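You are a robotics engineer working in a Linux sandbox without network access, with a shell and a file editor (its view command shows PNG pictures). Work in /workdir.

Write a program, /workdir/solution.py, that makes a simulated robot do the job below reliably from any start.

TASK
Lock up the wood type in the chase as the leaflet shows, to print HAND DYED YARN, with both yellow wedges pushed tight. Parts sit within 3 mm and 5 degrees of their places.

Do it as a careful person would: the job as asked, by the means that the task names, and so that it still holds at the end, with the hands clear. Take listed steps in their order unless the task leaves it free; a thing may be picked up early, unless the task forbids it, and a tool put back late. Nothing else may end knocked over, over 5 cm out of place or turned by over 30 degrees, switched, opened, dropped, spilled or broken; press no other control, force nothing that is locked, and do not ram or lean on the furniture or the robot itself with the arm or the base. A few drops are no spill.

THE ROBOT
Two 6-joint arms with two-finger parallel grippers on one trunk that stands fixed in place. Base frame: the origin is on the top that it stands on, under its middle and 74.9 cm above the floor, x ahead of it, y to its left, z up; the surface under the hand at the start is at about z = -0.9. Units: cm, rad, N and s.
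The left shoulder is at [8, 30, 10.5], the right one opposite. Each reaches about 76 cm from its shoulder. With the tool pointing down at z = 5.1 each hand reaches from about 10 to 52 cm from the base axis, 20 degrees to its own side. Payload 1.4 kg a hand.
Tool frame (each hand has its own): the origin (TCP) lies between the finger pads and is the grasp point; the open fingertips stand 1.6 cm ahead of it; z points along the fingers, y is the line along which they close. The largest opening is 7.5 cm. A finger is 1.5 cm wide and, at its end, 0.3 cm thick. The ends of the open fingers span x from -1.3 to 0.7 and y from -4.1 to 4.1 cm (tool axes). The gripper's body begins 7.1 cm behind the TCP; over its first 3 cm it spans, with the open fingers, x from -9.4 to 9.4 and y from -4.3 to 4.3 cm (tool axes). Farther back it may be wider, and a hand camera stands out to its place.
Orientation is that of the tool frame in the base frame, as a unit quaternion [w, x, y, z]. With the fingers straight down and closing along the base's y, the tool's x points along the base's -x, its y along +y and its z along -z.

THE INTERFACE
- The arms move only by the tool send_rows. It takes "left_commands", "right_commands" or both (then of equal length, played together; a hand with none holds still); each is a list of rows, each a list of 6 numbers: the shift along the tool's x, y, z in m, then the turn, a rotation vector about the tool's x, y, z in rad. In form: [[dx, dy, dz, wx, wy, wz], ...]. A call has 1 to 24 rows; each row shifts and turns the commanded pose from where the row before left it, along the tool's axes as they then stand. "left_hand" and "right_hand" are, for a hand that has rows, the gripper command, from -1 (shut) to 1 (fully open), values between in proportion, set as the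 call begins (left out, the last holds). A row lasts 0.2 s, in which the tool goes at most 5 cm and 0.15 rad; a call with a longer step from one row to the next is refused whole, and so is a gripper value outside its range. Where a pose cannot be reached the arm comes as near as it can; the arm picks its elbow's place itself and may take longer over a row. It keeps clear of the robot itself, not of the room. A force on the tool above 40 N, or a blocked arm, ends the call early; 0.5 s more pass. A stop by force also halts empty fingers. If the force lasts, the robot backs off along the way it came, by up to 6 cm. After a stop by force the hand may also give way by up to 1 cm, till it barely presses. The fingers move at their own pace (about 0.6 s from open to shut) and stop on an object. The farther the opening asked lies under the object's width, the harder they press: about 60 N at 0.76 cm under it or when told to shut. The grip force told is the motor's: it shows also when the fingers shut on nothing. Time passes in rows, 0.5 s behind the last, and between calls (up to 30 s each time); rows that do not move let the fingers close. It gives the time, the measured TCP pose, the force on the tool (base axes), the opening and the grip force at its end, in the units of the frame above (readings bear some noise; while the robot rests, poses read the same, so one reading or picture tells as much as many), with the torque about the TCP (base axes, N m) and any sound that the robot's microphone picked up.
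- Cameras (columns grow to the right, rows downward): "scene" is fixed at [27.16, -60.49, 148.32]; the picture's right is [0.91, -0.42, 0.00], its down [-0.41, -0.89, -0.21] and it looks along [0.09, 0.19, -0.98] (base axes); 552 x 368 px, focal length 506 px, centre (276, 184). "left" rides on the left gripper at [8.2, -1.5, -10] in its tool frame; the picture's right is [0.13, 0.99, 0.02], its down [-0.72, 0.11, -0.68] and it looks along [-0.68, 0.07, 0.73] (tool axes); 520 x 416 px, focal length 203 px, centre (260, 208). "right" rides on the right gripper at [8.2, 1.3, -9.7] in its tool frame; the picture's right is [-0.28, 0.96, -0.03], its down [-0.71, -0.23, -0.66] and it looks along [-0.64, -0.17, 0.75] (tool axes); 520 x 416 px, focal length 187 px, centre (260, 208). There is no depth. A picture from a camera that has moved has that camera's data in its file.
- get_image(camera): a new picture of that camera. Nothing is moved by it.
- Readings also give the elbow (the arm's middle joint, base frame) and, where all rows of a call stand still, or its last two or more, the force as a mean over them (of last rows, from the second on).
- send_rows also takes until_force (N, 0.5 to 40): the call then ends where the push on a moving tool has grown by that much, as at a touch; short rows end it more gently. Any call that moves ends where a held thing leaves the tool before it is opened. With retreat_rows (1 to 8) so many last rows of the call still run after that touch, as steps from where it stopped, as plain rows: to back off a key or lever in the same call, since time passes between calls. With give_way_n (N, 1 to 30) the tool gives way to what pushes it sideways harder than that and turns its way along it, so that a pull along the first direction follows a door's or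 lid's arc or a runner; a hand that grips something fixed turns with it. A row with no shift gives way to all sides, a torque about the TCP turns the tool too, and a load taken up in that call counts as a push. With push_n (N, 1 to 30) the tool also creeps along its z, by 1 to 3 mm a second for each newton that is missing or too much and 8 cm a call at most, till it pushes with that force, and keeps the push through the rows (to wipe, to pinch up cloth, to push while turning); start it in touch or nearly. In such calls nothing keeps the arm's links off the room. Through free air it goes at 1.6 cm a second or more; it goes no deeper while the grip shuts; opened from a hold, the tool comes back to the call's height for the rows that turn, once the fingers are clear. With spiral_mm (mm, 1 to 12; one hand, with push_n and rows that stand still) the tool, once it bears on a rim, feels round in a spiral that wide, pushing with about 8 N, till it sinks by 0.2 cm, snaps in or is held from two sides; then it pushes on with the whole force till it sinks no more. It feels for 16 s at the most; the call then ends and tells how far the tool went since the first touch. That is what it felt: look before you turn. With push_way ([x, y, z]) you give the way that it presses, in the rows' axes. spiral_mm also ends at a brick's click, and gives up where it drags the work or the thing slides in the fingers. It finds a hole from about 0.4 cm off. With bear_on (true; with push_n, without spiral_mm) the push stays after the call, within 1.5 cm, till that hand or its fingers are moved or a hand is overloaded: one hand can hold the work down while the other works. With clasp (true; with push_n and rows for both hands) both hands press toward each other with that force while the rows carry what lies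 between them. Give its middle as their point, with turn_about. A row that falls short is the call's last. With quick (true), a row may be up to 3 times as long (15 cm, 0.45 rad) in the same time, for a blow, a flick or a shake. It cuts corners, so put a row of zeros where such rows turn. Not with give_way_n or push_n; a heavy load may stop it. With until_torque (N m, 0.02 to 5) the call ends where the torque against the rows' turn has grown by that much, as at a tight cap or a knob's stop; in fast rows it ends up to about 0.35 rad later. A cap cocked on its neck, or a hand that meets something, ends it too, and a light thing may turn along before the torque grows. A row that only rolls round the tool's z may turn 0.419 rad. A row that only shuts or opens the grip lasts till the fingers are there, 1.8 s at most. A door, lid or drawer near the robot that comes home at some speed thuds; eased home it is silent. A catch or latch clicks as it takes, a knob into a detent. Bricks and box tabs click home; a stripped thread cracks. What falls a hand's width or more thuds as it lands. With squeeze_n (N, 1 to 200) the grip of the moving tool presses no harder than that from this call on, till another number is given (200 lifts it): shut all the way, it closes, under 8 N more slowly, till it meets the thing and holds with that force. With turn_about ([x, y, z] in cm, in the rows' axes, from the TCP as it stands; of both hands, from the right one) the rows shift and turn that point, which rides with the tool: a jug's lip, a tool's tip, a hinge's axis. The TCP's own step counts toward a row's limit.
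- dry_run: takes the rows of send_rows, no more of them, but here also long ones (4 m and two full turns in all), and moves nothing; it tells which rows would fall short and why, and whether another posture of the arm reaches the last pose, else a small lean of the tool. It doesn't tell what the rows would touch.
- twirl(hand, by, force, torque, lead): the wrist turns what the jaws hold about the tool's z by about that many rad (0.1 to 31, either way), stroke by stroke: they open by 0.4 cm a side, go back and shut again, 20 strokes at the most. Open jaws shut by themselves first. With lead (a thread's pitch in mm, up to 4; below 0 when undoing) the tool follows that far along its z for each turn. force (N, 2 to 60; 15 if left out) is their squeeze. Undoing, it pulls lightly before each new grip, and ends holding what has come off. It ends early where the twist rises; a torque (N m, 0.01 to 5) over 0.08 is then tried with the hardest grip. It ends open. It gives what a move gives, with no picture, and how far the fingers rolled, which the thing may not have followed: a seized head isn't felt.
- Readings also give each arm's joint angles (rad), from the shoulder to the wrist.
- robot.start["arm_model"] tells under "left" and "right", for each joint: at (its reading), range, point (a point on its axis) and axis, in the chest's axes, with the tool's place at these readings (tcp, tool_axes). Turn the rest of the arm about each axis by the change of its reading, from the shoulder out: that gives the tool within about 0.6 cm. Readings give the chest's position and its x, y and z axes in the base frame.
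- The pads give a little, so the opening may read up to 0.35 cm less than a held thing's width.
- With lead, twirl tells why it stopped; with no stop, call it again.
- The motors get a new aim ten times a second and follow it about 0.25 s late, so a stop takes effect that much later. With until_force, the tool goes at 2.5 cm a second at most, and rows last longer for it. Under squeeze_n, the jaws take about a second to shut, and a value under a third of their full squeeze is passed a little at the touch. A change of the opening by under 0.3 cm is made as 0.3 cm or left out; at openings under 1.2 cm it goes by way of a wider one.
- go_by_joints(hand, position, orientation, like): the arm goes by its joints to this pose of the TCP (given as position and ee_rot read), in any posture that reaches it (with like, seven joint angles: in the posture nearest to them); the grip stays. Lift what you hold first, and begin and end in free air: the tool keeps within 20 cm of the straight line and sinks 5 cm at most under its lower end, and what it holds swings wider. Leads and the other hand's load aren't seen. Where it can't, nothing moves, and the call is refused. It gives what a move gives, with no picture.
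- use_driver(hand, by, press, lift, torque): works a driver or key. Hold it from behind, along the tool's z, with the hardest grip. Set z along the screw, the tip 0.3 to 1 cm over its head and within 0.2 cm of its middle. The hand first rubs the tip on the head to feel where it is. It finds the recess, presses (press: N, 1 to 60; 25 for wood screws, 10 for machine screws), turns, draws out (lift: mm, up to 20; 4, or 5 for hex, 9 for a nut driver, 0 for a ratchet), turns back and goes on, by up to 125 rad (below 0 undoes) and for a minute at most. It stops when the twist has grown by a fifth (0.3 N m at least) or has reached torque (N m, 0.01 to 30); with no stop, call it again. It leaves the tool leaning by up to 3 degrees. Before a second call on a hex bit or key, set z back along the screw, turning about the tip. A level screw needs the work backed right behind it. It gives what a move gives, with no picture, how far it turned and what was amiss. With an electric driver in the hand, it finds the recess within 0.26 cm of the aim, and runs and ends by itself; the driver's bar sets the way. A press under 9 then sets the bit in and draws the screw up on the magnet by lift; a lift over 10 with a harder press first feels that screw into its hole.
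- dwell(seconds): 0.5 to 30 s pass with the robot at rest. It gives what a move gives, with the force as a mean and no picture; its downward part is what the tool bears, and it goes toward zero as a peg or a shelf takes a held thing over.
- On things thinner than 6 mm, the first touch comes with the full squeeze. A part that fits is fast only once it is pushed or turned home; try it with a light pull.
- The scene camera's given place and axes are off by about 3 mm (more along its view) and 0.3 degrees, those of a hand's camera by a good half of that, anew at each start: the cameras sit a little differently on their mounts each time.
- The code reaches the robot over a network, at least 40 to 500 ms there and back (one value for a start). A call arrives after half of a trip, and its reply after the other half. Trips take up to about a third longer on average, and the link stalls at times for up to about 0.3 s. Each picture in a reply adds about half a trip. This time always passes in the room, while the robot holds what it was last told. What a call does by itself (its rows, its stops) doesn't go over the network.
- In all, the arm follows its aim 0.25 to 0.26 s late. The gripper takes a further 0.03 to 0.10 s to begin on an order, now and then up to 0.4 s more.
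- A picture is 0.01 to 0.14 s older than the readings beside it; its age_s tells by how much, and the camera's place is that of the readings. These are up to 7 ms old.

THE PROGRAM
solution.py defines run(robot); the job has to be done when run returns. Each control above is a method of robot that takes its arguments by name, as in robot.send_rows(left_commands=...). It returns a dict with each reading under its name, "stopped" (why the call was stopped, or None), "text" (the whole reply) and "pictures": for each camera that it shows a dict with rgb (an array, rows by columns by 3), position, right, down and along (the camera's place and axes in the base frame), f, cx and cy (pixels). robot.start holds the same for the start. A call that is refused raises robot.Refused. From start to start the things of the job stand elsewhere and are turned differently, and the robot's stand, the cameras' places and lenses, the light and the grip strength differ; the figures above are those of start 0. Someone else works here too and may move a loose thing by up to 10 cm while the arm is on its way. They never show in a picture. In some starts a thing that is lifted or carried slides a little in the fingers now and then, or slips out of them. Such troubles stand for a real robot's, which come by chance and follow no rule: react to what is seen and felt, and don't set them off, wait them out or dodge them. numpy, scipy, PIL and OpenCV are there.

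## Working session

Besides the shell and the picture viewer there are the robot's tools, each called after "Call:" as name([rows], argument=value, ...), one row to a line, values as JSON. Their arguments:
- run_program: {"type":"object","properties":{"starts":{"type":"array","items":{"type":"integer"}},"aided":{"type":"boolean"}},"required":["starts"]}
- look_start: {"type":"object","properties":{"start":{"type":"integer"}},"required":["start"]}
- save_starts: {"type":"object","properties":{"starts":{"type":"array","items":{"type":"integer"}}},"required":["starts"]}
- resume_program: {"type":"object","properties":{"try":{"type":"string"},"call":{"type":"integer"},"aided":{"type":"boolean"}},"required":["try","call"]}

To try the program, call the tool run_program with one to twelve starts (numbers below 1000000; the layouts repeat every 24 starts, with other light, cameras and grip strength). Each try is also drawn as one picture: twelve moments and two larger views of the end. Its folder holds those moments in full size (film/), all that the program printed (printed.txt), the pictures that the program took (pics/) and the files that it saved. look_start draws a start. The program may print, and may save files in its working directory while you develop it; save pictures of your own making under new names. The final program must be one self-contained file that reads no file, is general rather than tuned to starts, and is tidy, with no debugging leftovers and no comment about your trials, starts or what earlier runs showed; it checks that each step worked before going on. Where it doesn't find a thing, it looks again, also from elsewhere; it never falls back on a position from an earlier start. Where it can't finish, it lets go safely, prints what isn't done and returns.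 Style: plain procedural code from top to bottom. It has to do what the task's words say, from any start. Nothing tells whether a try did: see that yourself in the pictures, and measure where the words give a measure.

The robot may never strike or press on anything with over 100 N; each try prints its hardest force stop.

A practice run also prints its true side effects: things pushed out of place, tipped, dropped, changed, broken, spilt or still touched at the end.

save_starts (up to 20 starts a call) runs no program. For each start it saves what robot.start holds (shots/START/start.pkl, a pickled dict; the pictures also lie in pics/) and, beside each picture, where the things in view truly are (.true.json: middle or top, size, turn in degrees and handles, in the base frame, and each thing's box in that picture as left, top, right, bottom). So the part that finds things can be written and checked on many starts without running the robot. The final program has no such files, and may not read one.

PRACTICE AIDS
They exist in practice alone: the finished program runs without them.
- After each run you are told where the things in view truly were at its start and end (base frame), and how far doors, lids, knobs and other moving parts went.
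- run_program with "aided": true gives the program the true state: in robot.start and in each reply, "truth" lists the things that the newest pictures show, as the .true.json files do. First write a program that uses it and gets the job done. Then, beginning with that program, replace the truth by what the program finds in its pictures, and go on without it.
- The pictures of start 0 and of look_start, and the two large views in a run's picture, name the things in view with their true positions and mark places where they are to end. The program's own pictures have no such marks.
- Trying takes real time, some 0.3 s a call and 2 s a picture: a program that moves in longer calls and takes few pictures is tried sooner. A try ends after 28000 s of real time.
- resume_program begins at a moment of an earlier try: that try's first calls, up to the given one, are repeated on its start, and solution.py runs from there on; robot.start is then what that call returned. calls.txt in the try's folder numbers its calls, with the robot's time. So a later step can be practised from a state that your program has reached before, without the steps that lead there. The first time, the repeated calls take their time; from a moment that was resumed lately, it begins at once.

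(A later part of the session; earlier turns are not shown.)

```bash
cd /workdir && cat src/p9*.py
```

```text
# ---------------------------------------------------------------- pushing parts home

SNUG, TIGHT = 4, 16  # the forces on the wedges


def off_place(step, thing):
    """How far a part is from a step's place, along the chase's axes: x, y and yaw."""
    off = spot_of(inverse(in_chase([*step.spot[:2], 0])) @ thing_frame(thing))
    return np.r_[off[:2], wrap(off[2] - step.spot[2], thing.shape.period)]


def plan_push(thing, way, distance, run_up):
    """To push a part one way: the arm, the frame of its shut fingers as they touch, and how far they can go."""
    frame = thing_frame(thing)
    corners = footprint(thing.kind, spot_of(frame))
    side = (outward(corners) @ way).argmin()
    inward, ends = -outward(corners)[side], corners[[side, (side + 1) % 4]]
    half = length(ends[1] - ends[0]) / 2
    face = shift(*ends.mean(0), frame[2, 3]) @ spin(2, np.arctan2(inward[1], inward[0]))
    yaw, lean, tilt, aside, height = lattice(np.arange(8) * np.pi / 4, [-0.3, -0.15, 0, 0.15, 0.3, 0.45, 0.6],
                                             spread(0.5, 0.17), spread(2, 1) * max(0.25, 0.22 * half),
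                                             [0.55, 0.95, 1.35] if "taper" in thing.kind else [0.55]).T
    tools = spin(1, -lean) @ spin(0, tilt) @ spin(2, yaw) @ DOWN @ shift(0, 0, -1.5)
    points = apply(tools, SHUT_BALLS[:, :3])
    lift = height * job.x[SIZE] - (points[..., 2] - SHUT_BALLS[:, 3]).min(1)
    heights, fronts = points[..., 2] + lift[:, None], points[..., 0] + SHUT_BALLS[:, 3]
    lead, tip_lead = (np.where(heights < top, fronts, -9).max(1) for top in (thing.shape.top * job.x[SIZE], height[:, None] + 0.65))
    tools = face @ shift(-lead, aside, lift) @ tools
    awkward = (3 * np.maximum(lead - tip_lead, 0) + 5 * (height - 0.55) ** 2 + 2 * lean ** 2 + 3 * tilt ** 2 + 1.2 * abs(np.sin(2 * yaw))
               + 2 * (aside / max(half, 1)) ** 2 + tried_before(tools))
    plans = []
    for arm in job.arms:
        costs = awkward + strain(arm, None, shift(*(-run_up * way)) @ tools, 0) + 2 * (not arm.at_work)
        fair = np.argsort(costs)[:150]
        for far in [distance, *np.arange(1.5, distance - 1.5, 1.5)]:
            total = costs[fair] + 0.5 * strain(arm, thing, shift(*(far * way)) @ tools[fair], 0) + 2 * (distance - far) ** 0.5
            plans.append((total.min(), arm, tools[fair[total.argmin()]], far))
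    cost, *plan = min(plans, key=lambda plan: plan[0])
    note("push plan", plan[0].name, cost, plan[2])
    if not np.isfinite(cost):
        raise Trouble(f"the fingers find no room beside the {thing.kind}")
    return plan


def get_behind(thing, way, distance):
    """Brings shut fingers down behind a part. Returns the plan for the push, brought up to date."""
    run_up = 0.3 if "taper" in thing.kind else 0.55
    arm, tool, far = plan_push(thing, way, distance, run_up)
    beside = inverse(thing_frame(thing)) @ tool
    travel(arm, reachable(arm, shift(*(-run_up * way), 2.8) @ tool), 0)
    look(arm)
    tool = thing_frame(thing) @ beside
    descend(arm, shift(*(-run_up * way), 2.2) @ tool, 0.15)
    glide(arm, shift(*(-run_up * way)) @ tool, within=0.25)
    return arm, tool, far


def back_off(arm, way):
    tool = shift(*(-0.4 * way)) @ tool_frame(arm)
    glide(arm, shift(0, 0, [0, HOVER]) @ tool, within=np.inf)


def push_home(step, axis):
    """Pushes a part to the left wall (axis 0) or to the head (axis 1), and a little the other way too."""
    homeward = (thing_frame(job.chase)[:2, :2] * [-1, 1]).T
    way, distance = homeward[axis], max((off_place(step, step.thing)[:2] * [1, -1])[axis], 0)
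    arm, tool, _ = get_behind(step.thing, way, distance)
    left = glide(arm, [tool, shift(*((distance + 0.7) * way + 0.35 * homeward[1 - axis])) @ tool], 0.35)
    note("pushed", axis, distance, left)
    back_off(arm, way)
    closed = off_place(step, step.thing) * [1 - axis, axis, 0.8]
    job.x[step.thing.slot[:3]] -= thing_frame(job.chase)[:3, :3] @ closed
    loosen(step.thing, 0.2 + 0.2 * distance, 0.2 / length(step.thing.shape.outline).max())
    check_on(arm, step.thing)


def press(arm, line, way, force):
    """Presses the fingertips with a force (x, y, z), keeping them on the line that runs one way through a tool
    frame. Returns how far along it they are."""
    off = (apply(tool_frame(arm), TIP) - apply(line, TIP))[0]
    astray = off - (off @ way) * way
    q = reachable(arm, shift(*(off - astray)) @ line)
    lead = leverage(arm, q, force - 0.25 * length(force) * np.tanh(astray / 0.5))
    aim = q + arm.bias + lead + FRICTION_LAG * np.tanh(lead * STIFFNESS / length(force) / 10) / 2
    send(arm, [*np.linspace(arm.aim, aim, 4)[1:], aim])
    return (apply(tool_frame(arm), TIP) - apply(line, TIP))[0] @ way


def relax(arm):
    send(arm, np.linspace(arm.aim, arm.q, 5)[1:])


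def drive_wedge(step):
    """Pushes a wedge along its wall until it goes no farther under the step's force, bearing down on it so that
    it does not climb. Where the hand lacks room for the whole way, it pushes part of the way."""
    place, wedge = in_chase(step.spot), step.thing
    way = place[:3, 0]
    distance = max((place - thing_frame(wedge))[:3, 3] @ way, 0)
    arm, tool, far = get_behind(wedge, way[:2], distance)
    if far < distance:
        glide(arm, [tool, shift(*(far * way)) @ tool], 0.4)
        back_off(arm, way[:2])
        job.x[wedge.slot[:2]] += (far - 0.4) * way[:2]
        loosen(wedge, 0.4, 0.05)
        check_on(arm, wedge)
        return
    home = shift(*((place - thing_frame(wedge)) @ [-2.15, 0, 0, 1])[:2]) @ tool
    glide(arm, [tool, shift(*(0.4 * way)) @ home], 0.4)
    for force in [*np.arange(3, step.force, 2.5), step.force]:
        along = press(arm, home, way, force * (way - [0, 0, 0.4]))
        note("press", force, along, apply(inverse(place) @ tool_frame(arm), TIP)[0], place[:3, :3].T @ LOG[-1]["r"][arm.name + "_wrist_force"])
        if along > 0.9:
            break
    relax(arm)
    glide(arm, shift(*((along - 0.9) * way)) @ home, 0.4)
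    rise(arm, HOVER)
    job.x[wedge.slot[:3]] = spot_of(shift(*(min(along, 0) * way)) @ place)
    reset_doubt(wedge, [0.3, 0.3, 0.04, 0.12, 0.01, 0.04])
    may_have_slid(way * (0.1 + max(along, 0)) * step.force / TIGHT)
    step.pushes[0] += 1
    check_on(arm, wedge, 1 + (step.force == TIGHT))


def may_have_slid(move):
    """Allows for the whole forme having been pushed along or turned."""
    for share, turn in ((1, 0), (0, length(move) / 20)):
        change = np.zeros(len(job.x))
        for thing in forme():
            x, y = job.x[thing.slot[:2]] - job.x[job.chase.slot[:2]]
            change[thing.slot[:3]] = share * move + turn * np.array([-y, x, 1])
        job.cov += np.outer(change, change)


def end_lifts(wedge):
    """How far a wedge's two ends stand above the chase's floor."""
    return apply(inverse(in_chase([0, 0, 0])) @ thing_frame(wedge), lattice([-2.15, 2.15], [0], [0]))[:, 2]


def tamp(wedge):
    """Presses down a wedge that has climbed."""
    top = apply(shape_frame(wedge), lattice([-1, 1], [0], [wedge.shape.top]))[end_lifts(wedge).argmax()]
    yaw, tilt = lattice(spread(3, 0.25), spread(0.6, 0.1)).T
    tools = shift(*top) @ spin(2, yaw) @ DOWN @ spin(1, tilt) @ shift(0, 0, -1.6)
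    costs = np.array([strain(arm, wedge, tools, 0) + 3 * abs(tilt) + (not arm.at_work) for arm in job.arms])
    if np.isinf(costs.min()):
        raise Trouble("the wedge's top cannot be reached")
    arm, tool, down = job.arms[costs.min(1).argmin()], tools[costs.min(0).argmin()], np.array([0, 0, -1.0])
    travel(arm, reachable(arm, shift(0, 0, 2.5) @ tool), 0)
    descend(arm, shift(0, 0, 0.5) @ tool, 0.15)
    for force in (3, 8, 14, 20):
        press(arm, tool, down, force * down)
    relax(arm)
    rise(arm, HOVER)
    lay(wedge, job.x[wedge.slot[:3]])


# ---------------------------------------------------------------- the job

def check_on(arm, thing, count=1):
    """Looks at a part so many times, and from elsewhere if need be. One that does not show is forgotten."""
    before, views = job.looks, [look(arm)]
    while len(views) < (count if thing.seen > before else 4) and views[-1]:
        views.append(look_closely(job.x[thing.slot[:3]], views))
    if thing.seen <= before:
        job.lost.append((thing.kind, job.x[thing.slot[:2]]))
        forget(thing)
        raise Trouble(f"the {thing.kind} is gone")


def find_chase_again():
    """Looks for a chase that may have been moved, with what lies in it."""
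    spot, before = job.x[job.chase.slot[:3]], job.looks
    views = list(islice(sweep(spot[:2], 20), 4))
    if job.chase.seen <= before:
        move = at_spot(find_chase([soften(view) for view in views + [scene_view()]], spot, 12)) @ inverse(at_spot(spot))
        note("chase moved", spot_of(move @ at_spot(spot)) - spot)
        for thing in forme():
            job.x[thing.slot[:3]] = spot_of(move @ thing_frame(thing))
            loosen(thing, 0.5, 0.05)
        go_over(views)
    job.chase.misses = 0


def search_for(kind, middle, radius, count):
    """Looks for one more part of a kind, in so many views round a middle."""
    family, lack = next(kinds for kinds in FAMILIES if kind in kinds), lacking(kind)
    views = list(islice(sweep(middle, radius), count))
    for find in take_stock(views, [family], job.chase)[:3] if views else []:
        if lacking(kind) >= lack:
            for _ in range(2):
                views += filter(None, [look_closely(find.spot, views)])
            take_stock(views[-3:], [family], job.chase)
    go_over(views[-5:])


def leaflet_steps():
    """The parts in the leaflet's order, with their spots in the chase, whose head is at +y."""
    steps = []
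    (left, foot), (right, head) = -INSIDE / 2, INSIDE / 2
    y = head
    for line in LINES:
        if line != LINES[0]:
            steps.append(("strip", [left + 6.705, y - STRIP_WIDTH / 2, 0]))
            y -= STRIP_WIDTH
        x = left
        for letter in line:
            steps.append((letter, [x + LETTER_WIDTH[letter] / 2, y - LETTER_LENGTH / 2, 0]))
            x += LETTER_WIDTH[letter]
        y -= LETTER_LENGTH
    steps += [("dark taper", [x + 1.553, head - 7.475, -np.pi / 2]), ("red taper", [left + 6.68, y - 1.475, 0]),
              ("wedge", [right - 0.86, head - 7.475, np.pi / 2 - HALF_TAPER]),
              ("wedge", [left + 6.68, foot + 0.86, np.pi + HALF_TAPER])]
    return [Record(kind=kind, spot=np.array(spot), thing=None, done=False, force=SNUG, fetches=0, drags=0, landings=0,
                   stuck=0, pushes=[0, 0]) for kind, spot in steps]


def loose_parts(step):
    return [thing for thing in job.things if thing.kind.split(" fallen")[0] == step.kind
            and not any(thing is other.thing for other in job.steps if other is not step)]


def fetch(step):
    """Takes up the handiest part for a step, or first draws it to where it can be taken."""
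    for _ in range(2):
        if not loose_parts(step):
            search_for(step.kind, job.middle, 55, 24)
    if not loose_parts(step):
        raise GiveUp(f"no {step.kind} is to be seen")
    if any(near_place(step, thing) for thing in loose_parts(step)):
        return
    parts = sorted(loose_parts(step), key=lambda thing: -thing.trust)
    parts = parts[:max(len(parts) + min(lacking(step.kind), 0), 1) + step.stuck // 4]
    set_fixtures(max(0.5 - 0.25 * step.stuck, -0.25))
    plans = [(*(plan_pick(step, thing) if thing.kind == step.kind else plan_turn(thing)), thing) for thing in parts]
    cost, arm, hold, easiest, thing = min(plans, key=lambda plan: plan[0])
    if np.isinf(cost) or easiest > 3.5 + step.drags and remoteness(thing_frame(thing)[None, :3, 3]) > 2:
        drag_cost, *plan = min(((*plan_drag(thing), thing) for thing in parts if not job.x[thing.slot[3]]),
                               key=lambda plan: plan[0], default=[np.inf])
        if drag_cost < min(6 + 1.5 * step.stuck, 20):
            note("drag", step.kind, job.x[thing.slot[:3]], easiest, drag_cost, plan[2])
            step.drags += 1
            drag(*plan)
            return
    if np.isinf(cost):
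        step.stuck += 1
        raise Trouble(f"the {step.kind} cannot be reached")
    note("fetch", step.kind, job.x[thing.slot[:3]], arm.name, cost, "at", hold[:3, 3], "z", hold[:3, 2], "y", hold[:3, 1])
    step.thing, step.fetches, step.landings, step.pushes = thing, step.fetches + 1, 0, [0, 0]
    take_up(arm, thing, hold)


def near_place(step, thing):
    """Whether a part lies in the chase so that pushing will bring it to a step's place."""
    off = off_place(step, thing)
    return thing.kind == step.kind and thing.seated and abs(off[2]) < 0.4 and length(off[:2]) < (7.5 if step.kind == "wedge" else 2.6)


def advance(step):
    """Does the next thing that a step needs. True when it needs nothing more."""
    if step.thing and step.thing.holder:
        arm = step.thing.holder
        if step.thing.kind != step.kind:
            turn_up(step.kind, step.thing)
            return False
        deliver(step, step.thing)
        check_on(arm, step.thing)
        return False
    step.thing = next((thing for thing in loose_parts(step) if near_place(step, thing)), None)
    if step.thing is None:
        note("off", step.kind, "loose")
        fetch(step)
        return False
    off = off_place(step, step.thing)
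    note("off", step.kind, off * [1, 1, 57.3], end_lifts(step.thing) if step.kind == "wedge" else "")
    if step.kind == "wedge":
        short = -off[:2] @ spin(2, step.spot[2])[:2, 0]
        if step.pushes[1] < 2 and end_lifts(step.thing).max() > 0.25:
            step.pushes = [0, step.pushes[1] + 1]
            tamp(step.thing)
        elif step.pushes[0] < (3 if short > (0.25 if step.force == TIGHT else 3) else 1):
            drive_wedge(step)
        else:
            return True
        return False
    gaps = off[:2] * [1, -1] + abs(off[2]) - np.interp(step.pushes, [0, 1, 3, 4], [0.15, 0.22, 0.35, 0.9])
    if gaps.max() > 0:
        step.pushes[gaps.argmax()] += 1
        push_home(step, gaps.argmax())
    return gaps.max() <= 0


def regroup(trouble):
    """After a trouble, gets the hands clear and checks on whatever is in doubt."""
    note("TROUBLE", trouble)
    for arm in job.arms:
        if arm.held and arm.gap < 0.4:
            thing = arm.held
            let_go(thing)
            loosen(thing, 1.5, 0.3)
            thing.misses = 9
        recover(arm)
        if tool_frame(arm)[2, 3] < job.x[LEVEL] + HOVER + 1:
            rise(arm, job.x[LEVEL] + HOVER + 2.5 - tool_frame(arm)[2, 3])
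    if job.chase.misses > 2:
        find_chase_again()
    for thing in job.things:
        if thing.empty_grips > 1:
            job.phantoms.append(footprint(thing.kind, job.x[thing.slot[:3]]))
            forget(thing)
        elif thing.misses > 2 and thing is not job.chase and not any(arm.held for arm in job.arms):
            check_on(max(job.arms, key=lambda arm: arm.at_work), thing)
    while job.lost:
        search_for(*job.lost.pop(), 15, 5)


def carry_out(step):
    trouble = None
    for _ in range(30):
        try:
            if trouble:
                regroup(trouble)
            trouble = None
            step.done = advance(step)
            if step.done:
                return
        except Trouble as new_trouble:
            trouble = new_trouble
    raise GiveUp(trouble or f"the {step.kind} will not go into its place")


def steps_to_do():
    """The steps that are not done, or whose part has since left its place."""
    return [step for step in job.steps
            if not (step.done and any(thing is step.thing for thing in job.things) and near_place(step, step.thing))]


def lock_up():
    """Puts the parts in, with the wedges snug, and then pushes the wedges tight."""
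    for _ in range(2 * len(job.steps)):
        if steps_to_do():
            carry_out(steps_to_do()[0])
        elif job.steps[-1].force < TIGHT:
            for step in job.steps[-2:]:
                step.force, step.done, step.pushes = TIGHT, False, [0, 0]
    for step in job.steps:
        note("end", step.kind, off_place(step, step.thing) * [1, 1, 57.3], end_lifts(step.thing) if step.kind == "wedge" else "")


def put_aside(arm):
    """Sets down on the table what a hand still holds."""
    for _ in range(4):
        try:
            regroup("the job is given up")
            if arm.held:
                frames, costs = free_frames(arm.held)
                frame = frames[(costs + strain(arm, arm.held, frames @ hold_of(arm.held), arm.gap + 1.5)).argmin()]
                set_down(arm.held, lambda hold: shift(0, 0, [0.5, -0.15]) @ frame, False)
            return
        except Trouble:
            continue


def run(robot):
    begin(robot)
    try:
        survey()
        lock_up()
    except GiveUp as reason:
        print("Giving up:", reason)
    for arm in job.arms:
        if arm.held:
            put_aside(arm)
    park_both()
    if steps_to_do():
        print("Not in place:", ", ".join(step.kind for step in steps_to_do()))
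```

```bash
cd /workdir && cat src/p8_carry.py
```

```text
# ---------------------------------------------------------------- planning how to carry a part

HOVER = 4.5


def in_chase(spot):
    """The frame on the chase's floor for a spot given in the chase, at nominal size."""
    size = job.x[SIZE]
    return thing_frame(job.chase) @ shift(0, 0, FLOOR * size) @ at_spot(np.multiply(spot, [size, size, 1]))


def forme():
    """The chase and what lies in it."""
    return [job.chase] + [thing for thing in job.things if thing.seated]


def grip_widths(thing, holds):
    """How wide a part is between the fingers. A hold is the tool's frame in the part's."""
    outline = thing.shape.outline * job.x[SIZE]
    across = np.interp(holds[..., 0, 3] - 0.3, outline[:2, 0], (outline[:1:-1] - outline[:2])[:, 1])
    return np.where(abs(holds[..., 0, 1]) > 0.7, np.ptp(outline[:, 0]), across)


def ways_to_hold(thing):
    """The holds for a part and how awkward each is."""
    outline = thing.shape.outline * job.x[SIZE]
    stick = thing.kind in FAMILIES[1]
    yaw, along, tilt, lean = lattice(np.arange(0, 6, np.pi if stick else np.pi / 2),
                                     spread(4, 1) * 0.22 * outline.max() if stick else [-0.6, -0.2, 0, 0.6],
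                                     np.arange(-4, 7) * 0.12, [0, 0.1, -0.1, 0.22, -0.22, 0.36, -0.36, 0.5, -0.5]).T
    spine = (outline[:2] + outline[:1:-1]) / 2
    axis = at_spot([*spine.mean(0), np.arctan2(*(spine[1] - spine[0])[::-1])])
    holds = axis @ spin(2, yaw) @ shift(along) @ spin(0, lean) @ DOWN @ spin(1, -tilt) @ shift(0, 0, -0.9)
    tips = 0.85 if thing.kind == "wedge" else 0.9 * job.x[SIZE] if "taper" in thing.kind else 0.6
    holds[:, 2, 3] += (tips + 0.65 * np.cos(tilt) * np.cos(lean) + 0.45 * abs(np.sin(tilt))
                       + abs(np.sin(lean)) * (grip_widths(thing, holds) / 2 + 0.4))
    costs = 3 * tilt ** 2 + 8 * abs(lean) + (0.06 if stick else 0.8) * along ** 2
    deep = holds[:, 2, 3] + 1.5 * holds[:, 2, 2] + abs(np.sin(lean)) * grip_widths(thing, holds) / 2 < thing.shape.top * job.x[SIZE] - 0.2
    return holds[deep], costs[deep]


def strain(arm, thing, tools, gaps):
    """How awkward it is to bring the open fingers down round a part to each tool frame; infinite if impossible."""
    q = joints_for(arm, tools)
    costs = np.full(len(q), np.inf)
    gaps = np.round(np.broadcast_to(gaps, len(q)) * 5) / 5
    for gap in np.unique(gaps[slack(q) > 0.03]):
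        chosen = (slack(q) > 0.03) & (gaps == gap)
        above = reachable(arm, shift(0, 0, HOVER) @ tools[chosen])
        room = np.minimum(clearance(arm, q[chosen], gap, [thing]), clearance(arm, np.nan_to_num(above), gap, [thing]))
        costs[chosen] = np.interp(np.where(slack(above) > 0, room, -1), [-0.05, 0.1, 0.3, 0.55], [12, 6, 1.5, 0], np.inf)
    return costs + np.interp(slack(q), [0.03, 0.1, 0.25], [2, 0.5, 0])


def tried_before(tools):
    """An extra cost for tool frames like those at which something has gone wrong."""
    return sum(2 * np.exp(-abs((tools - failed) * [1, 1, 1, 0.3]).sum((1, 2)) / 2) for failed in job.failed)


def landing(step, thing, holds):
    """For each hold, the frames by which the part goes down near its place, with room for the fingers."""
    none = np.zeros(len(holds))
    if thing.kind == "wedge":
        wall = np.sign(wrap(step.spot[2], np.pi / 2))
        back = spin(2, none - wall * HALF_TAPER) @ shift(-6.2, -0.5 * wall) @ spin(2, wall * HALF_TAPER)
        moves = [shift(0, 0, 0.4) @ back, shift(0, 0, -0.15) @ back]
    elif "taper" in thing.kind:
        away = 1 if thing.kind == "dark taper" else -1
        corner = shift(*thing.shape.outline[0 if away > 0 else 3] * job.x[SIZE])
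        swung = corner @ spin(2, away * 1.05 / (holds[:, 0, 3] - corner[0, 3])) @ inverse(corner)
        moves = [shift(x, away * y, z) @ swung for x, y, z in
                 ((0.9, 0.6, 1.65), (0.9, -0.1, 1.65), (0.9, 0.05, 0.25), (-0.1, 0.1, 0.15), (0, 0.1, -0.15))]
    else:
        crosswise = abs(holds[:, 0, 1]) > 0.7
        moves = [shift(np.where(crosswise, 1.3, free), -np.where(crosswise, free, 1.3), z)
                 for free, z in ((0.55, 0.4), (-0.25, 0.15), (-0.15, -0.15))]
    return in_chase(step.spot) @ np.stack(moves, 1)


def ways_round(thing, holds):
    """The holds, and for a part that is the same both ways round, those with the part turned."""
    return spin(2, np.arange(0, 6, thing.shape.period))[:, None] @ holds


def placing_strain(arm, step, thing, holds):
    frames = landing(step, thing, holds)
    rest = frames[:, 2 if "taper" in thing.kind else 0]
    rest[:, 2, 3] = in_chase(step.spot)[2, 3]
    costs = strain(arm, thing, rest @ holds, grip_widths(thing, holds) + release_room(thing))
    suited = abs(holds[:, 2, 1]) < 0.17
    if thing.kind == "wedge":
        suited &= abs(holds[:, 0, 1]) > 0.7
    if thing.kind in FAMILIES[1]:
        suited &= abs(holds[:, 0, 3] - 0.8 * ("taper" in thing.kind)) < (2.6 if "taper" in thing.kind else 3.6)
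    return np.where(suited, costs, np.inf)


def release_room(thing):
    return 0.5 if "taper" in thing.kind else 0.8


def free_frames(thing):
    """Frames on the bare table, among the other things, at which a part can be put down, and their costs."""
    size = job.x[SIZE]
    corners = cv2.convexHull(np.float32(job.ground))
    spots = job.chance.uniform([*np.min(job.ground, 0), -np.pi], [*np.max(job.ground, 0), np.pi], (5000, 3))
    spots = spots[[cv2.pointPolygonTest(corners, spot[:2], True) > length(thing.shape.outline).max() - 2 for spot in spots]]
    frames = shift(0, 0, job.x[LEVEL]) @ at_spot(spots)
    rim = np.c_[thing.shape.edges[::3, :2] * size, np.full(len(thing.shape.edges[::3]), 1.6)]
    frames = frames[room_around(apply(frames, rim), 0, [thing]).min(1) > 1.55]
    aside = abs(spot_of(inverse(shape_frame(job.chase)) @ frames)[:, :2]) - OUTSIDE / 2
    frames = frames[aside.max(1) > 0][:350]
    detour = cdist(frames[:, :2, 3], [thing_frame(thing)[:2, 3], thing_frame(job.chase)[:2, 3]]).sum(1)
    return frames, 0.03 * detour + 3 * sum(length(frames[:, :2, 3] - failed[:2, 3]) < 6 for failed in job.failed)


def best_of_each_way(holds, costs):
    """The cheapest hold for each way that the hand can face."""
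    facing = np.round(np.arctan2(holds[:, 1, 1], holds[:, 0, 1]) / (np.pi / 2)) % 4
    best = [np.where(facing == way, costs, np.inf).argmin() for way in np.unique(facing[np.isfinite(costs)])]
    return [(holds[i], costs[i]) for i in best]


def onward_costs(step, thing, frames):
    """What it would cost to get a part into its place from each of the frames."""
    holds, awkward = ways_to_hold(thing)
    holds, awkward = holds[awkward < 1.2], awkward[awkward < 1.2]
    onward = 12 + 0.3 * length(frames[:, :2, 3] - job.x[job.chase.slot[:2]])
    for arm in job.arms:
        for hold, cost in best_of_each_way(holds, awkward + placing_strain(arm, step, thing, holds)):
            for turned in ways_round(thing, hold)[:, 0]:
                onward = np.minimum(onward, cost + strain(arm, thing, frames @ turned, grip_widths(thing, hold) + 1.5))
    return onward


def plan_pick(step, thing):
    """The cost, arm and hold for taking a part to its place, or first to where it is easier to take, and how
    awkward its easiest grip is."""
    holds, awkward = ways_to_hold(thing)
    picks, plans = [], []
    for arm in job.arms:
        costs = awkward + strain(arm, thing, thing_frame(thing) @ holds, grip_widths(thing, holds) + 1.5)
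        costs += 2 * tried_before(thing_frame(thing) @ holds)
        picks += [(arm, hold, cost) for hold, cost in best_of_each_way(holds, costs) if cost < 9]
        fair = np.flatnonzero(costs < 9)
        for turned in ways_round(thing, holds[fair]) if len(fair) else []:
            total = costs[fair] + 0.7 * awkward[fair] + placing_strain(arm, step, thing, turned) + 0.3 * (not arm.at_work)
            plans.append((total.min(), arm, holds[fair[total.argmin()]]))
    if all(cost > 4.5 for cost, _, _ in plans):
        frames, costs = free_frames(thing)
        costs = costs + onward_costs(step, thing, frames)
        for arm, hold, cost in picks:
            total = cost + 2 + costs + strain(arm, thing, frames @ hold, grip_widths(thing, hold) + 1.5)
            plans.append((total.min(initial=np.inf), arm, hold))
    easiest = min((cost for _, _, cost in picks), default=np.inf)
    return *min(plans, key=lambda plan: plan[0], default=(np.inf, None, None)), easiest


# ---------------------------------------------------------------- taking up and setting down

def hold_of(thing):
    return inverse(thing_frame(thing)) @ tool_frame(thing.holder)


def rise(arm, height):
    glide(arm, shift(0, 0, height) @ tool_frame(arm), 1.0, within=np.inf)


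def descend(arm, tool, within=None, short=0.45):
    """Goes down to a tool frame; something is amiss if the tool stops more than short above it."""
    left = glide(arm, tool, 0.7 if within else 0.4, within)
    note("descend", left)
    if left[2] < -short:
        job.failed.append(tool)
        raise Trouble("something is in the way down")


def take_up(arm, thing, hold):
    width, planned = grip_widths(thing, hold), thing_frame(thing) @ hold
    gaps = np.minimum(width + np.array([3, 2.2, 1.5]), 7.4)
    costs = strain(arm, thing, np.array([planned] * 3), gaps + [0.8, 0.6, 0]) + [0, 0.2, 0.6]
    travel(arm, reachable(arm, shift(0, 0, HOVER) @ planned), gaps[costs.argmin()])
    for height in (2.2, 0):
        look(arm)
        if height and thing.seen < job.looks - 1:
            job.failed.append(planned)
            thing.misses = 9
            raise Trouble(f"the {thing.kind} is not where it was")
        tool = thing_frame(thing) @ hold
        if length((tool - planned)[:3, 3]) > 1.2 or length((tool - planned)[:3, 1]) > 0.2:
            raise Trouble(f"the {thing.kind} has moved")
        descend(arm, shift(0, 0, height) @ tool, 0.2)
    send(arm, [arm.aim] * 5, 0, squeeze_n=35)
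    note("grip", thing.kind, float(width), arm.gap)
    if not -0.55 < arm.gap - width < 0.35 + 2 * abs(hold[2, 1]):
        job.failed.append(planned)
        thing.empty_grips += arm.gap < 0.4
        set_gap(arm, max(arm.gap, width) + 1)
        loosen(thing, 0.7, 0.2)
        raise Trouble(f"the fingers have missed the {thing.kind}")
    reached = inverse(thing_frame(thing)) @ tool_frame(arm)
    closing = unit(hold[:3, 1] * [1, 1, 0])
    settled = hold @ spin(1, np.arcsin(hold[:3, 0] @ reached[:3, 2]))
    settled[:3, 3] = reached[:3, 3] - closing * (closing @ (reached - hold)[:3, 3])
    arm.held, thing.holder, thing.grip = thing, arm, inverse(settled)
    job.x[thing.slot] = 0
    reset_doubt(thing, np.zeros(6))
    rise(arm, HOVER)


def lay(thing, spot):
    """Counts a part as lying at a spot, on the table or seated on the chase's floor."""
    thing.seated = (abs(spot_of(inverse(shape_frame(job.chase)) @ at_spot(spot))[:2]) < INSIDE / 2).all()
    job.x[thing.slot] = [*spot, FLOOR * job.x[SIZE] * thing.seated, 0, 0]
    thing.shape = DARK_IN_CHASE if thing.seated and thing.kind == "dark taper" else SHAPES[thing.kind]


def let_go(thing):
    lay(thing, spot_of(thing_frame(thing)))
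    reset_doubt(thing, [0.3, 0.3, 0.3 / length(thing.shape.outline).max(), 0, 0, 0])
    thing.holder.held = thing.holder = None


def set_down(thing, way_down, in_place):
    """Sets a held part down, by its place or on the table. way_down gives the part's frames for a hold."""
    arm = thing.holder

    def tools(height=None):
        frames = way_down(hold_of(thing))
        if height is not None:
            frames[:, 2, 3] = frames[-1, 2, 3] + height
        return frames @ hold_of(thing)

    travel(arm, reachable(arm, tools(HOVER)[0]))
    clarity = 0
    for _ in range(2):
        clarity = max(clarity, check_hold(look(arm), thing))
        descend(arm, tools(2.9)[0], 0.15)
    if in_place and clarity < 0.29 and thing.poor_holds < 2:
        thing.poor_holds += 1
        raise Trouble(f"the {thing.kind} sits badly in the fingers")
    if in_place and max(other.seen for other in forme()) < job.looks - 2:
        job.chase.misses = 9
        raise Trouble("the chase does not show")
    first, *rest = tools()
    descend(arm, first, 0.2 if in_place else None, 0.45 if in_place else 1.6)
    for tool in rest:
        descend(arm, tool, None, 0.75 if in_place else 2.2)
    send(arm, [arm.q] * 2)
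    set_gap(arm, max(arm.gap, grip_widths(thing, hold_of(thing))) + (release_room(thing) if in_place else 1.5))
    turned = thing_frame(thing)[2, 2] < 0.8
    let_go(thing)
    if turned:
        glide(arm, tool_frame(arm) @ shift(0, 0, -2.5), 0.5)
    rise(arm, HOVER)


def deliver(step, thing):
    """Sets a held part down by its place if this hold allows it, or else where a better hold can be had."""
    arm = thing.holder
    holds = ways_round(thing, hold_of(thing))[:, 0]
    direct = placing_strain(arm, step, thing, holds) + (np.inf if step.landings > 1 else 0)
    note("deliver", direct)
    if direct.min() > 4:
        frames, costs = free_frames(thing)
        costs = costs + onward_costs(step, thing, frames) + strain(arm, thing, frames @ holds[0], arm.gap + 1.5)
        if costs.min(initial=np.inf) + 2 * step.fetches - 2 < direct.min():
            note("relay", spot_of(frames[costs.argmin()]), costs.min())
            set_down(thing, lambda hold: shift(0, 0, [0.5, -0.15]) @ frames[costs.argmin()], False)
            return
    if np.isinf(direct.min()):
        raise Trouble(f"there is nowhere to put the {thing.kind} down")
    step.landings += 1
    turn = spin(2, np.pi * direct.argmin())
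    set_down(thing, lambda hold: landing(step, thing, turn @ hold[None])[0] @ turn, True)


SHUT_CORNERS = np.vstack([lattice([-0.45, 0.7], [-0.28, 0.28], [1.55]), lattice([-3.1, 0.7], [-0.9, 0.9], [-1.7])])


def easy_ground():
    """The points on the table at which an arm can work at ease."""
    reach, bearing = lattice(np.arange(23, 60, 1.5), spread(2.3, 0.035)).T
    points = []
    for arm in job.arms:
        tools = (shift(*arm.base[:2, 3], job.x[LEVEL] + 3) @ spin(2, bearing) @ shift(reach)
                 @ spin(1, np.interp(reach, [42, 60], [0, -0.7])) @ DOWN)
        q = np.nan_to_num(joints_for(arm, tools))
        room = np.min([distance_to(planes, tools[:, :3, 3]) for planes in job.fixtures], 0)
        points.append(tools[(room > 8) & (slack(q) > 0) & (clearance(arm, q, 5, job.things) > 0.6), :2, 3])
    return KDTree(np.vstack(points))


def remoteness(points):
    """How far points on the table are from the easy ground."""
    return np.maximum(job.easy.query(points[:, :2])[0] - 1, 0)


def hook_costs(arm, thing, choices):
    """For each choice of how to hook the shut fingers over a part's top edge: the cost, tool frame and move."""
    around, beyond, slant, far, yaw, lean, roll = choices.T
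    frame, top, rows = thing_frame(thing), thing.shape.top * job.x[SIZE], np.arange(len(choices))
    outline, side, share = footprint(thing.kind, spot_of(frame)), around.astype(int), around % 1
    edges, inward = (np.roll(outline, -1, 0) - outline)[side], np.arctan2(*-outward(outline)[side].T[::-1])
    hooks = shift(*(outline[side] + edges * share[:, None]).T, frame[2, 3] + top) @ spin(2, inward)
    out, ways, walls = (frame - arm.base)[:2, 3], spin(2, inward + slant)[:, :3, 0], prism(outline, 0, 1)[:4]
    tools = spin(2, np.arctan2(out[1], out[0]) + yaw - inward) @ spin(1, -lean) @ spin(2, roll) @ DOWN
    corners = apply(tools, SHUT_CORNERS)
    inside = corners[..., :1] - corners[rows, corners[..., 2].argmin(1), None, :1] - beyond[:, None, None]
    tip, other = lattice(range(4), range(8)).astype(int).T
    rises = (corners[:, other] - corners[:, tip]) / np.maximum(inside[:, other] - inside[:, tip], 1e-3)
    crossings = corners[:, tip] - rises * inside[:, tip]
    lowest = rows, np.where((inside[:, tip] < 0) & (inside[:, other] > 0), crossings, 99)[..., 2].argmin(1)
    tools, slope, moves = hooks @ shift(*-crossings[lowest].T) @ tools, rises[lowest][:, 2], ways * far[:, None]
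    stance = (-(hooks[:, :, 3] @ walls.T - 0.01) / np.maximum(ways @ walls[:, :3].T, 1e-6)).min(1) / top
    gain = remoteness(frame[None, :3, 3]) - remoteness(frame[:3, 3] + moves)
    costs = (np.interp(stance, [0.6, 1, 1.3], [6, 1, 0], np.inf) + np.interp(beyond, [0.3, 0.9], [2, 0])
             + np.interp(length(edges) * (0.5 - abs(share - 0.5)), [0.3, 0.6, 1.2], [4, 1, 0], np.inf)
             + np.interp(slope * np.cos(slant), [0.1, 0.25, 0.4], [5, 1, 0], np.inf) + tried_before(tools)
             + np.interp(slope, [0.55, 1], [0, 4], None, np.inf) + np.interp(gain, [-6, 0, 2, 6], [20, 6, 2.5, 0]))
    q = joints_for(arm, tools)
    upper_arm = apply(links(arm, np.nan_to_num(q))[0], LINK_BALLS[0][:, :3])
    costs += 10 * np.maximum(LINK_BALLS[0][:, 3] - distance_to(job.fixtures[0], upper_arm), 0).max(1)
    return np.where(slack(q) > 0.03, costs, np.inf), tools, moves


def plan_drag(thing):
    """For a part that is hard to grip where it lies: the cost, the arm, the frame of its fingers hooked over
    the part, and the move that makes the part easier to take."""
    low, high = np.array([[0, 0.3, -1.1, 2, -1.1, 0, -2.4], [3.999, 1.2, 1.1, 6, 1.1, 1.3, 2.4]])
    rim = apply(thing_frame(thing), load_balls(thing)[:, :3]) + [0, 0, 0.8]
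    plans = []
    for arm in job.arms:
        choices = job.chance.uniform(low, high, (30000, 7))
        for stray in (0.12, 0.06, 0.03, 0):
            costs, tools, moves = hook_costs(arm, thing, choices)
            fair = np.argsort(costs)[:1500]
            costs, tools, moves = costs[fair], tools[fair], moves[fair]
            room = room_around(rim + np.linspace(moves / 4, moves, 4)[:, :, None], 0.4, [thing]).min(2)
            costs += (np.interp(room.min(0), [-1, 0, 0.8], [12, 1.5, 0]) + np.interp(room[-1], [0, 2], [1.5, 0])
                      + strain(arm, thing, tools, 0) + strain(arm, thing, shift(*moves.T) @ tools, 0))
            plans.append((costs.min(), arm, tools[costs.argmin()], moves[costs.argmin()]))
            best = choices[fair[np.argsort(costs)[:40]]]
            choices = np.clip(job.chance.normal(np.tile(best, (100, 1)), stray * (high - low)), low, high)
        note("drag plan", arm.name, costs.min(), best[0]) if np.isfinite(costs.min()) else 0
    return min(plans, key=lambda plan: plan[0])


def drag(arm, tool, move, thing):
    """Draws a part over the table by its top edge."""
    hooked = inverse(thing_frame(thing)) @ tool
    job.failed.append(tool)
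    travel(arm, reachable(arm, shift(0, 0, 3) @ tool), 0)
    for height in (1.5, 0.5):
        look(arm)
        tool = thing_frame(thing) @ hooked
        descend(arm, shift(0, 0, height) @ tool, 0.2, np.inf)
    left = glide(arm, tool, 0.3, force=(0, 0, -1.5))
    note("hooked", thing.seen == job.looks, left)
    lever = complex(*(apply(tool, TIP)[0, :2] - job.x[thing.slot[:2]]))
    loosen(thing, 1.5, 0.3)
    left = glide(arm, shift(*move) @ tool, 0.5, force=(0, 0, -1.5))
    note("dragged", left)
    pull = 0.85 * complex(*move[:2])
    turn = (lever.conjugate() * pull).imag / (abs(lever) ** 2 + 20)
    pull += lever * (1 - np.exp(1j * turn))
    job.x[thing.slot[:3]] += pull.real, pull.imag, turn
    rise(arm, HOVER)
    check_on(arm, thing)
```

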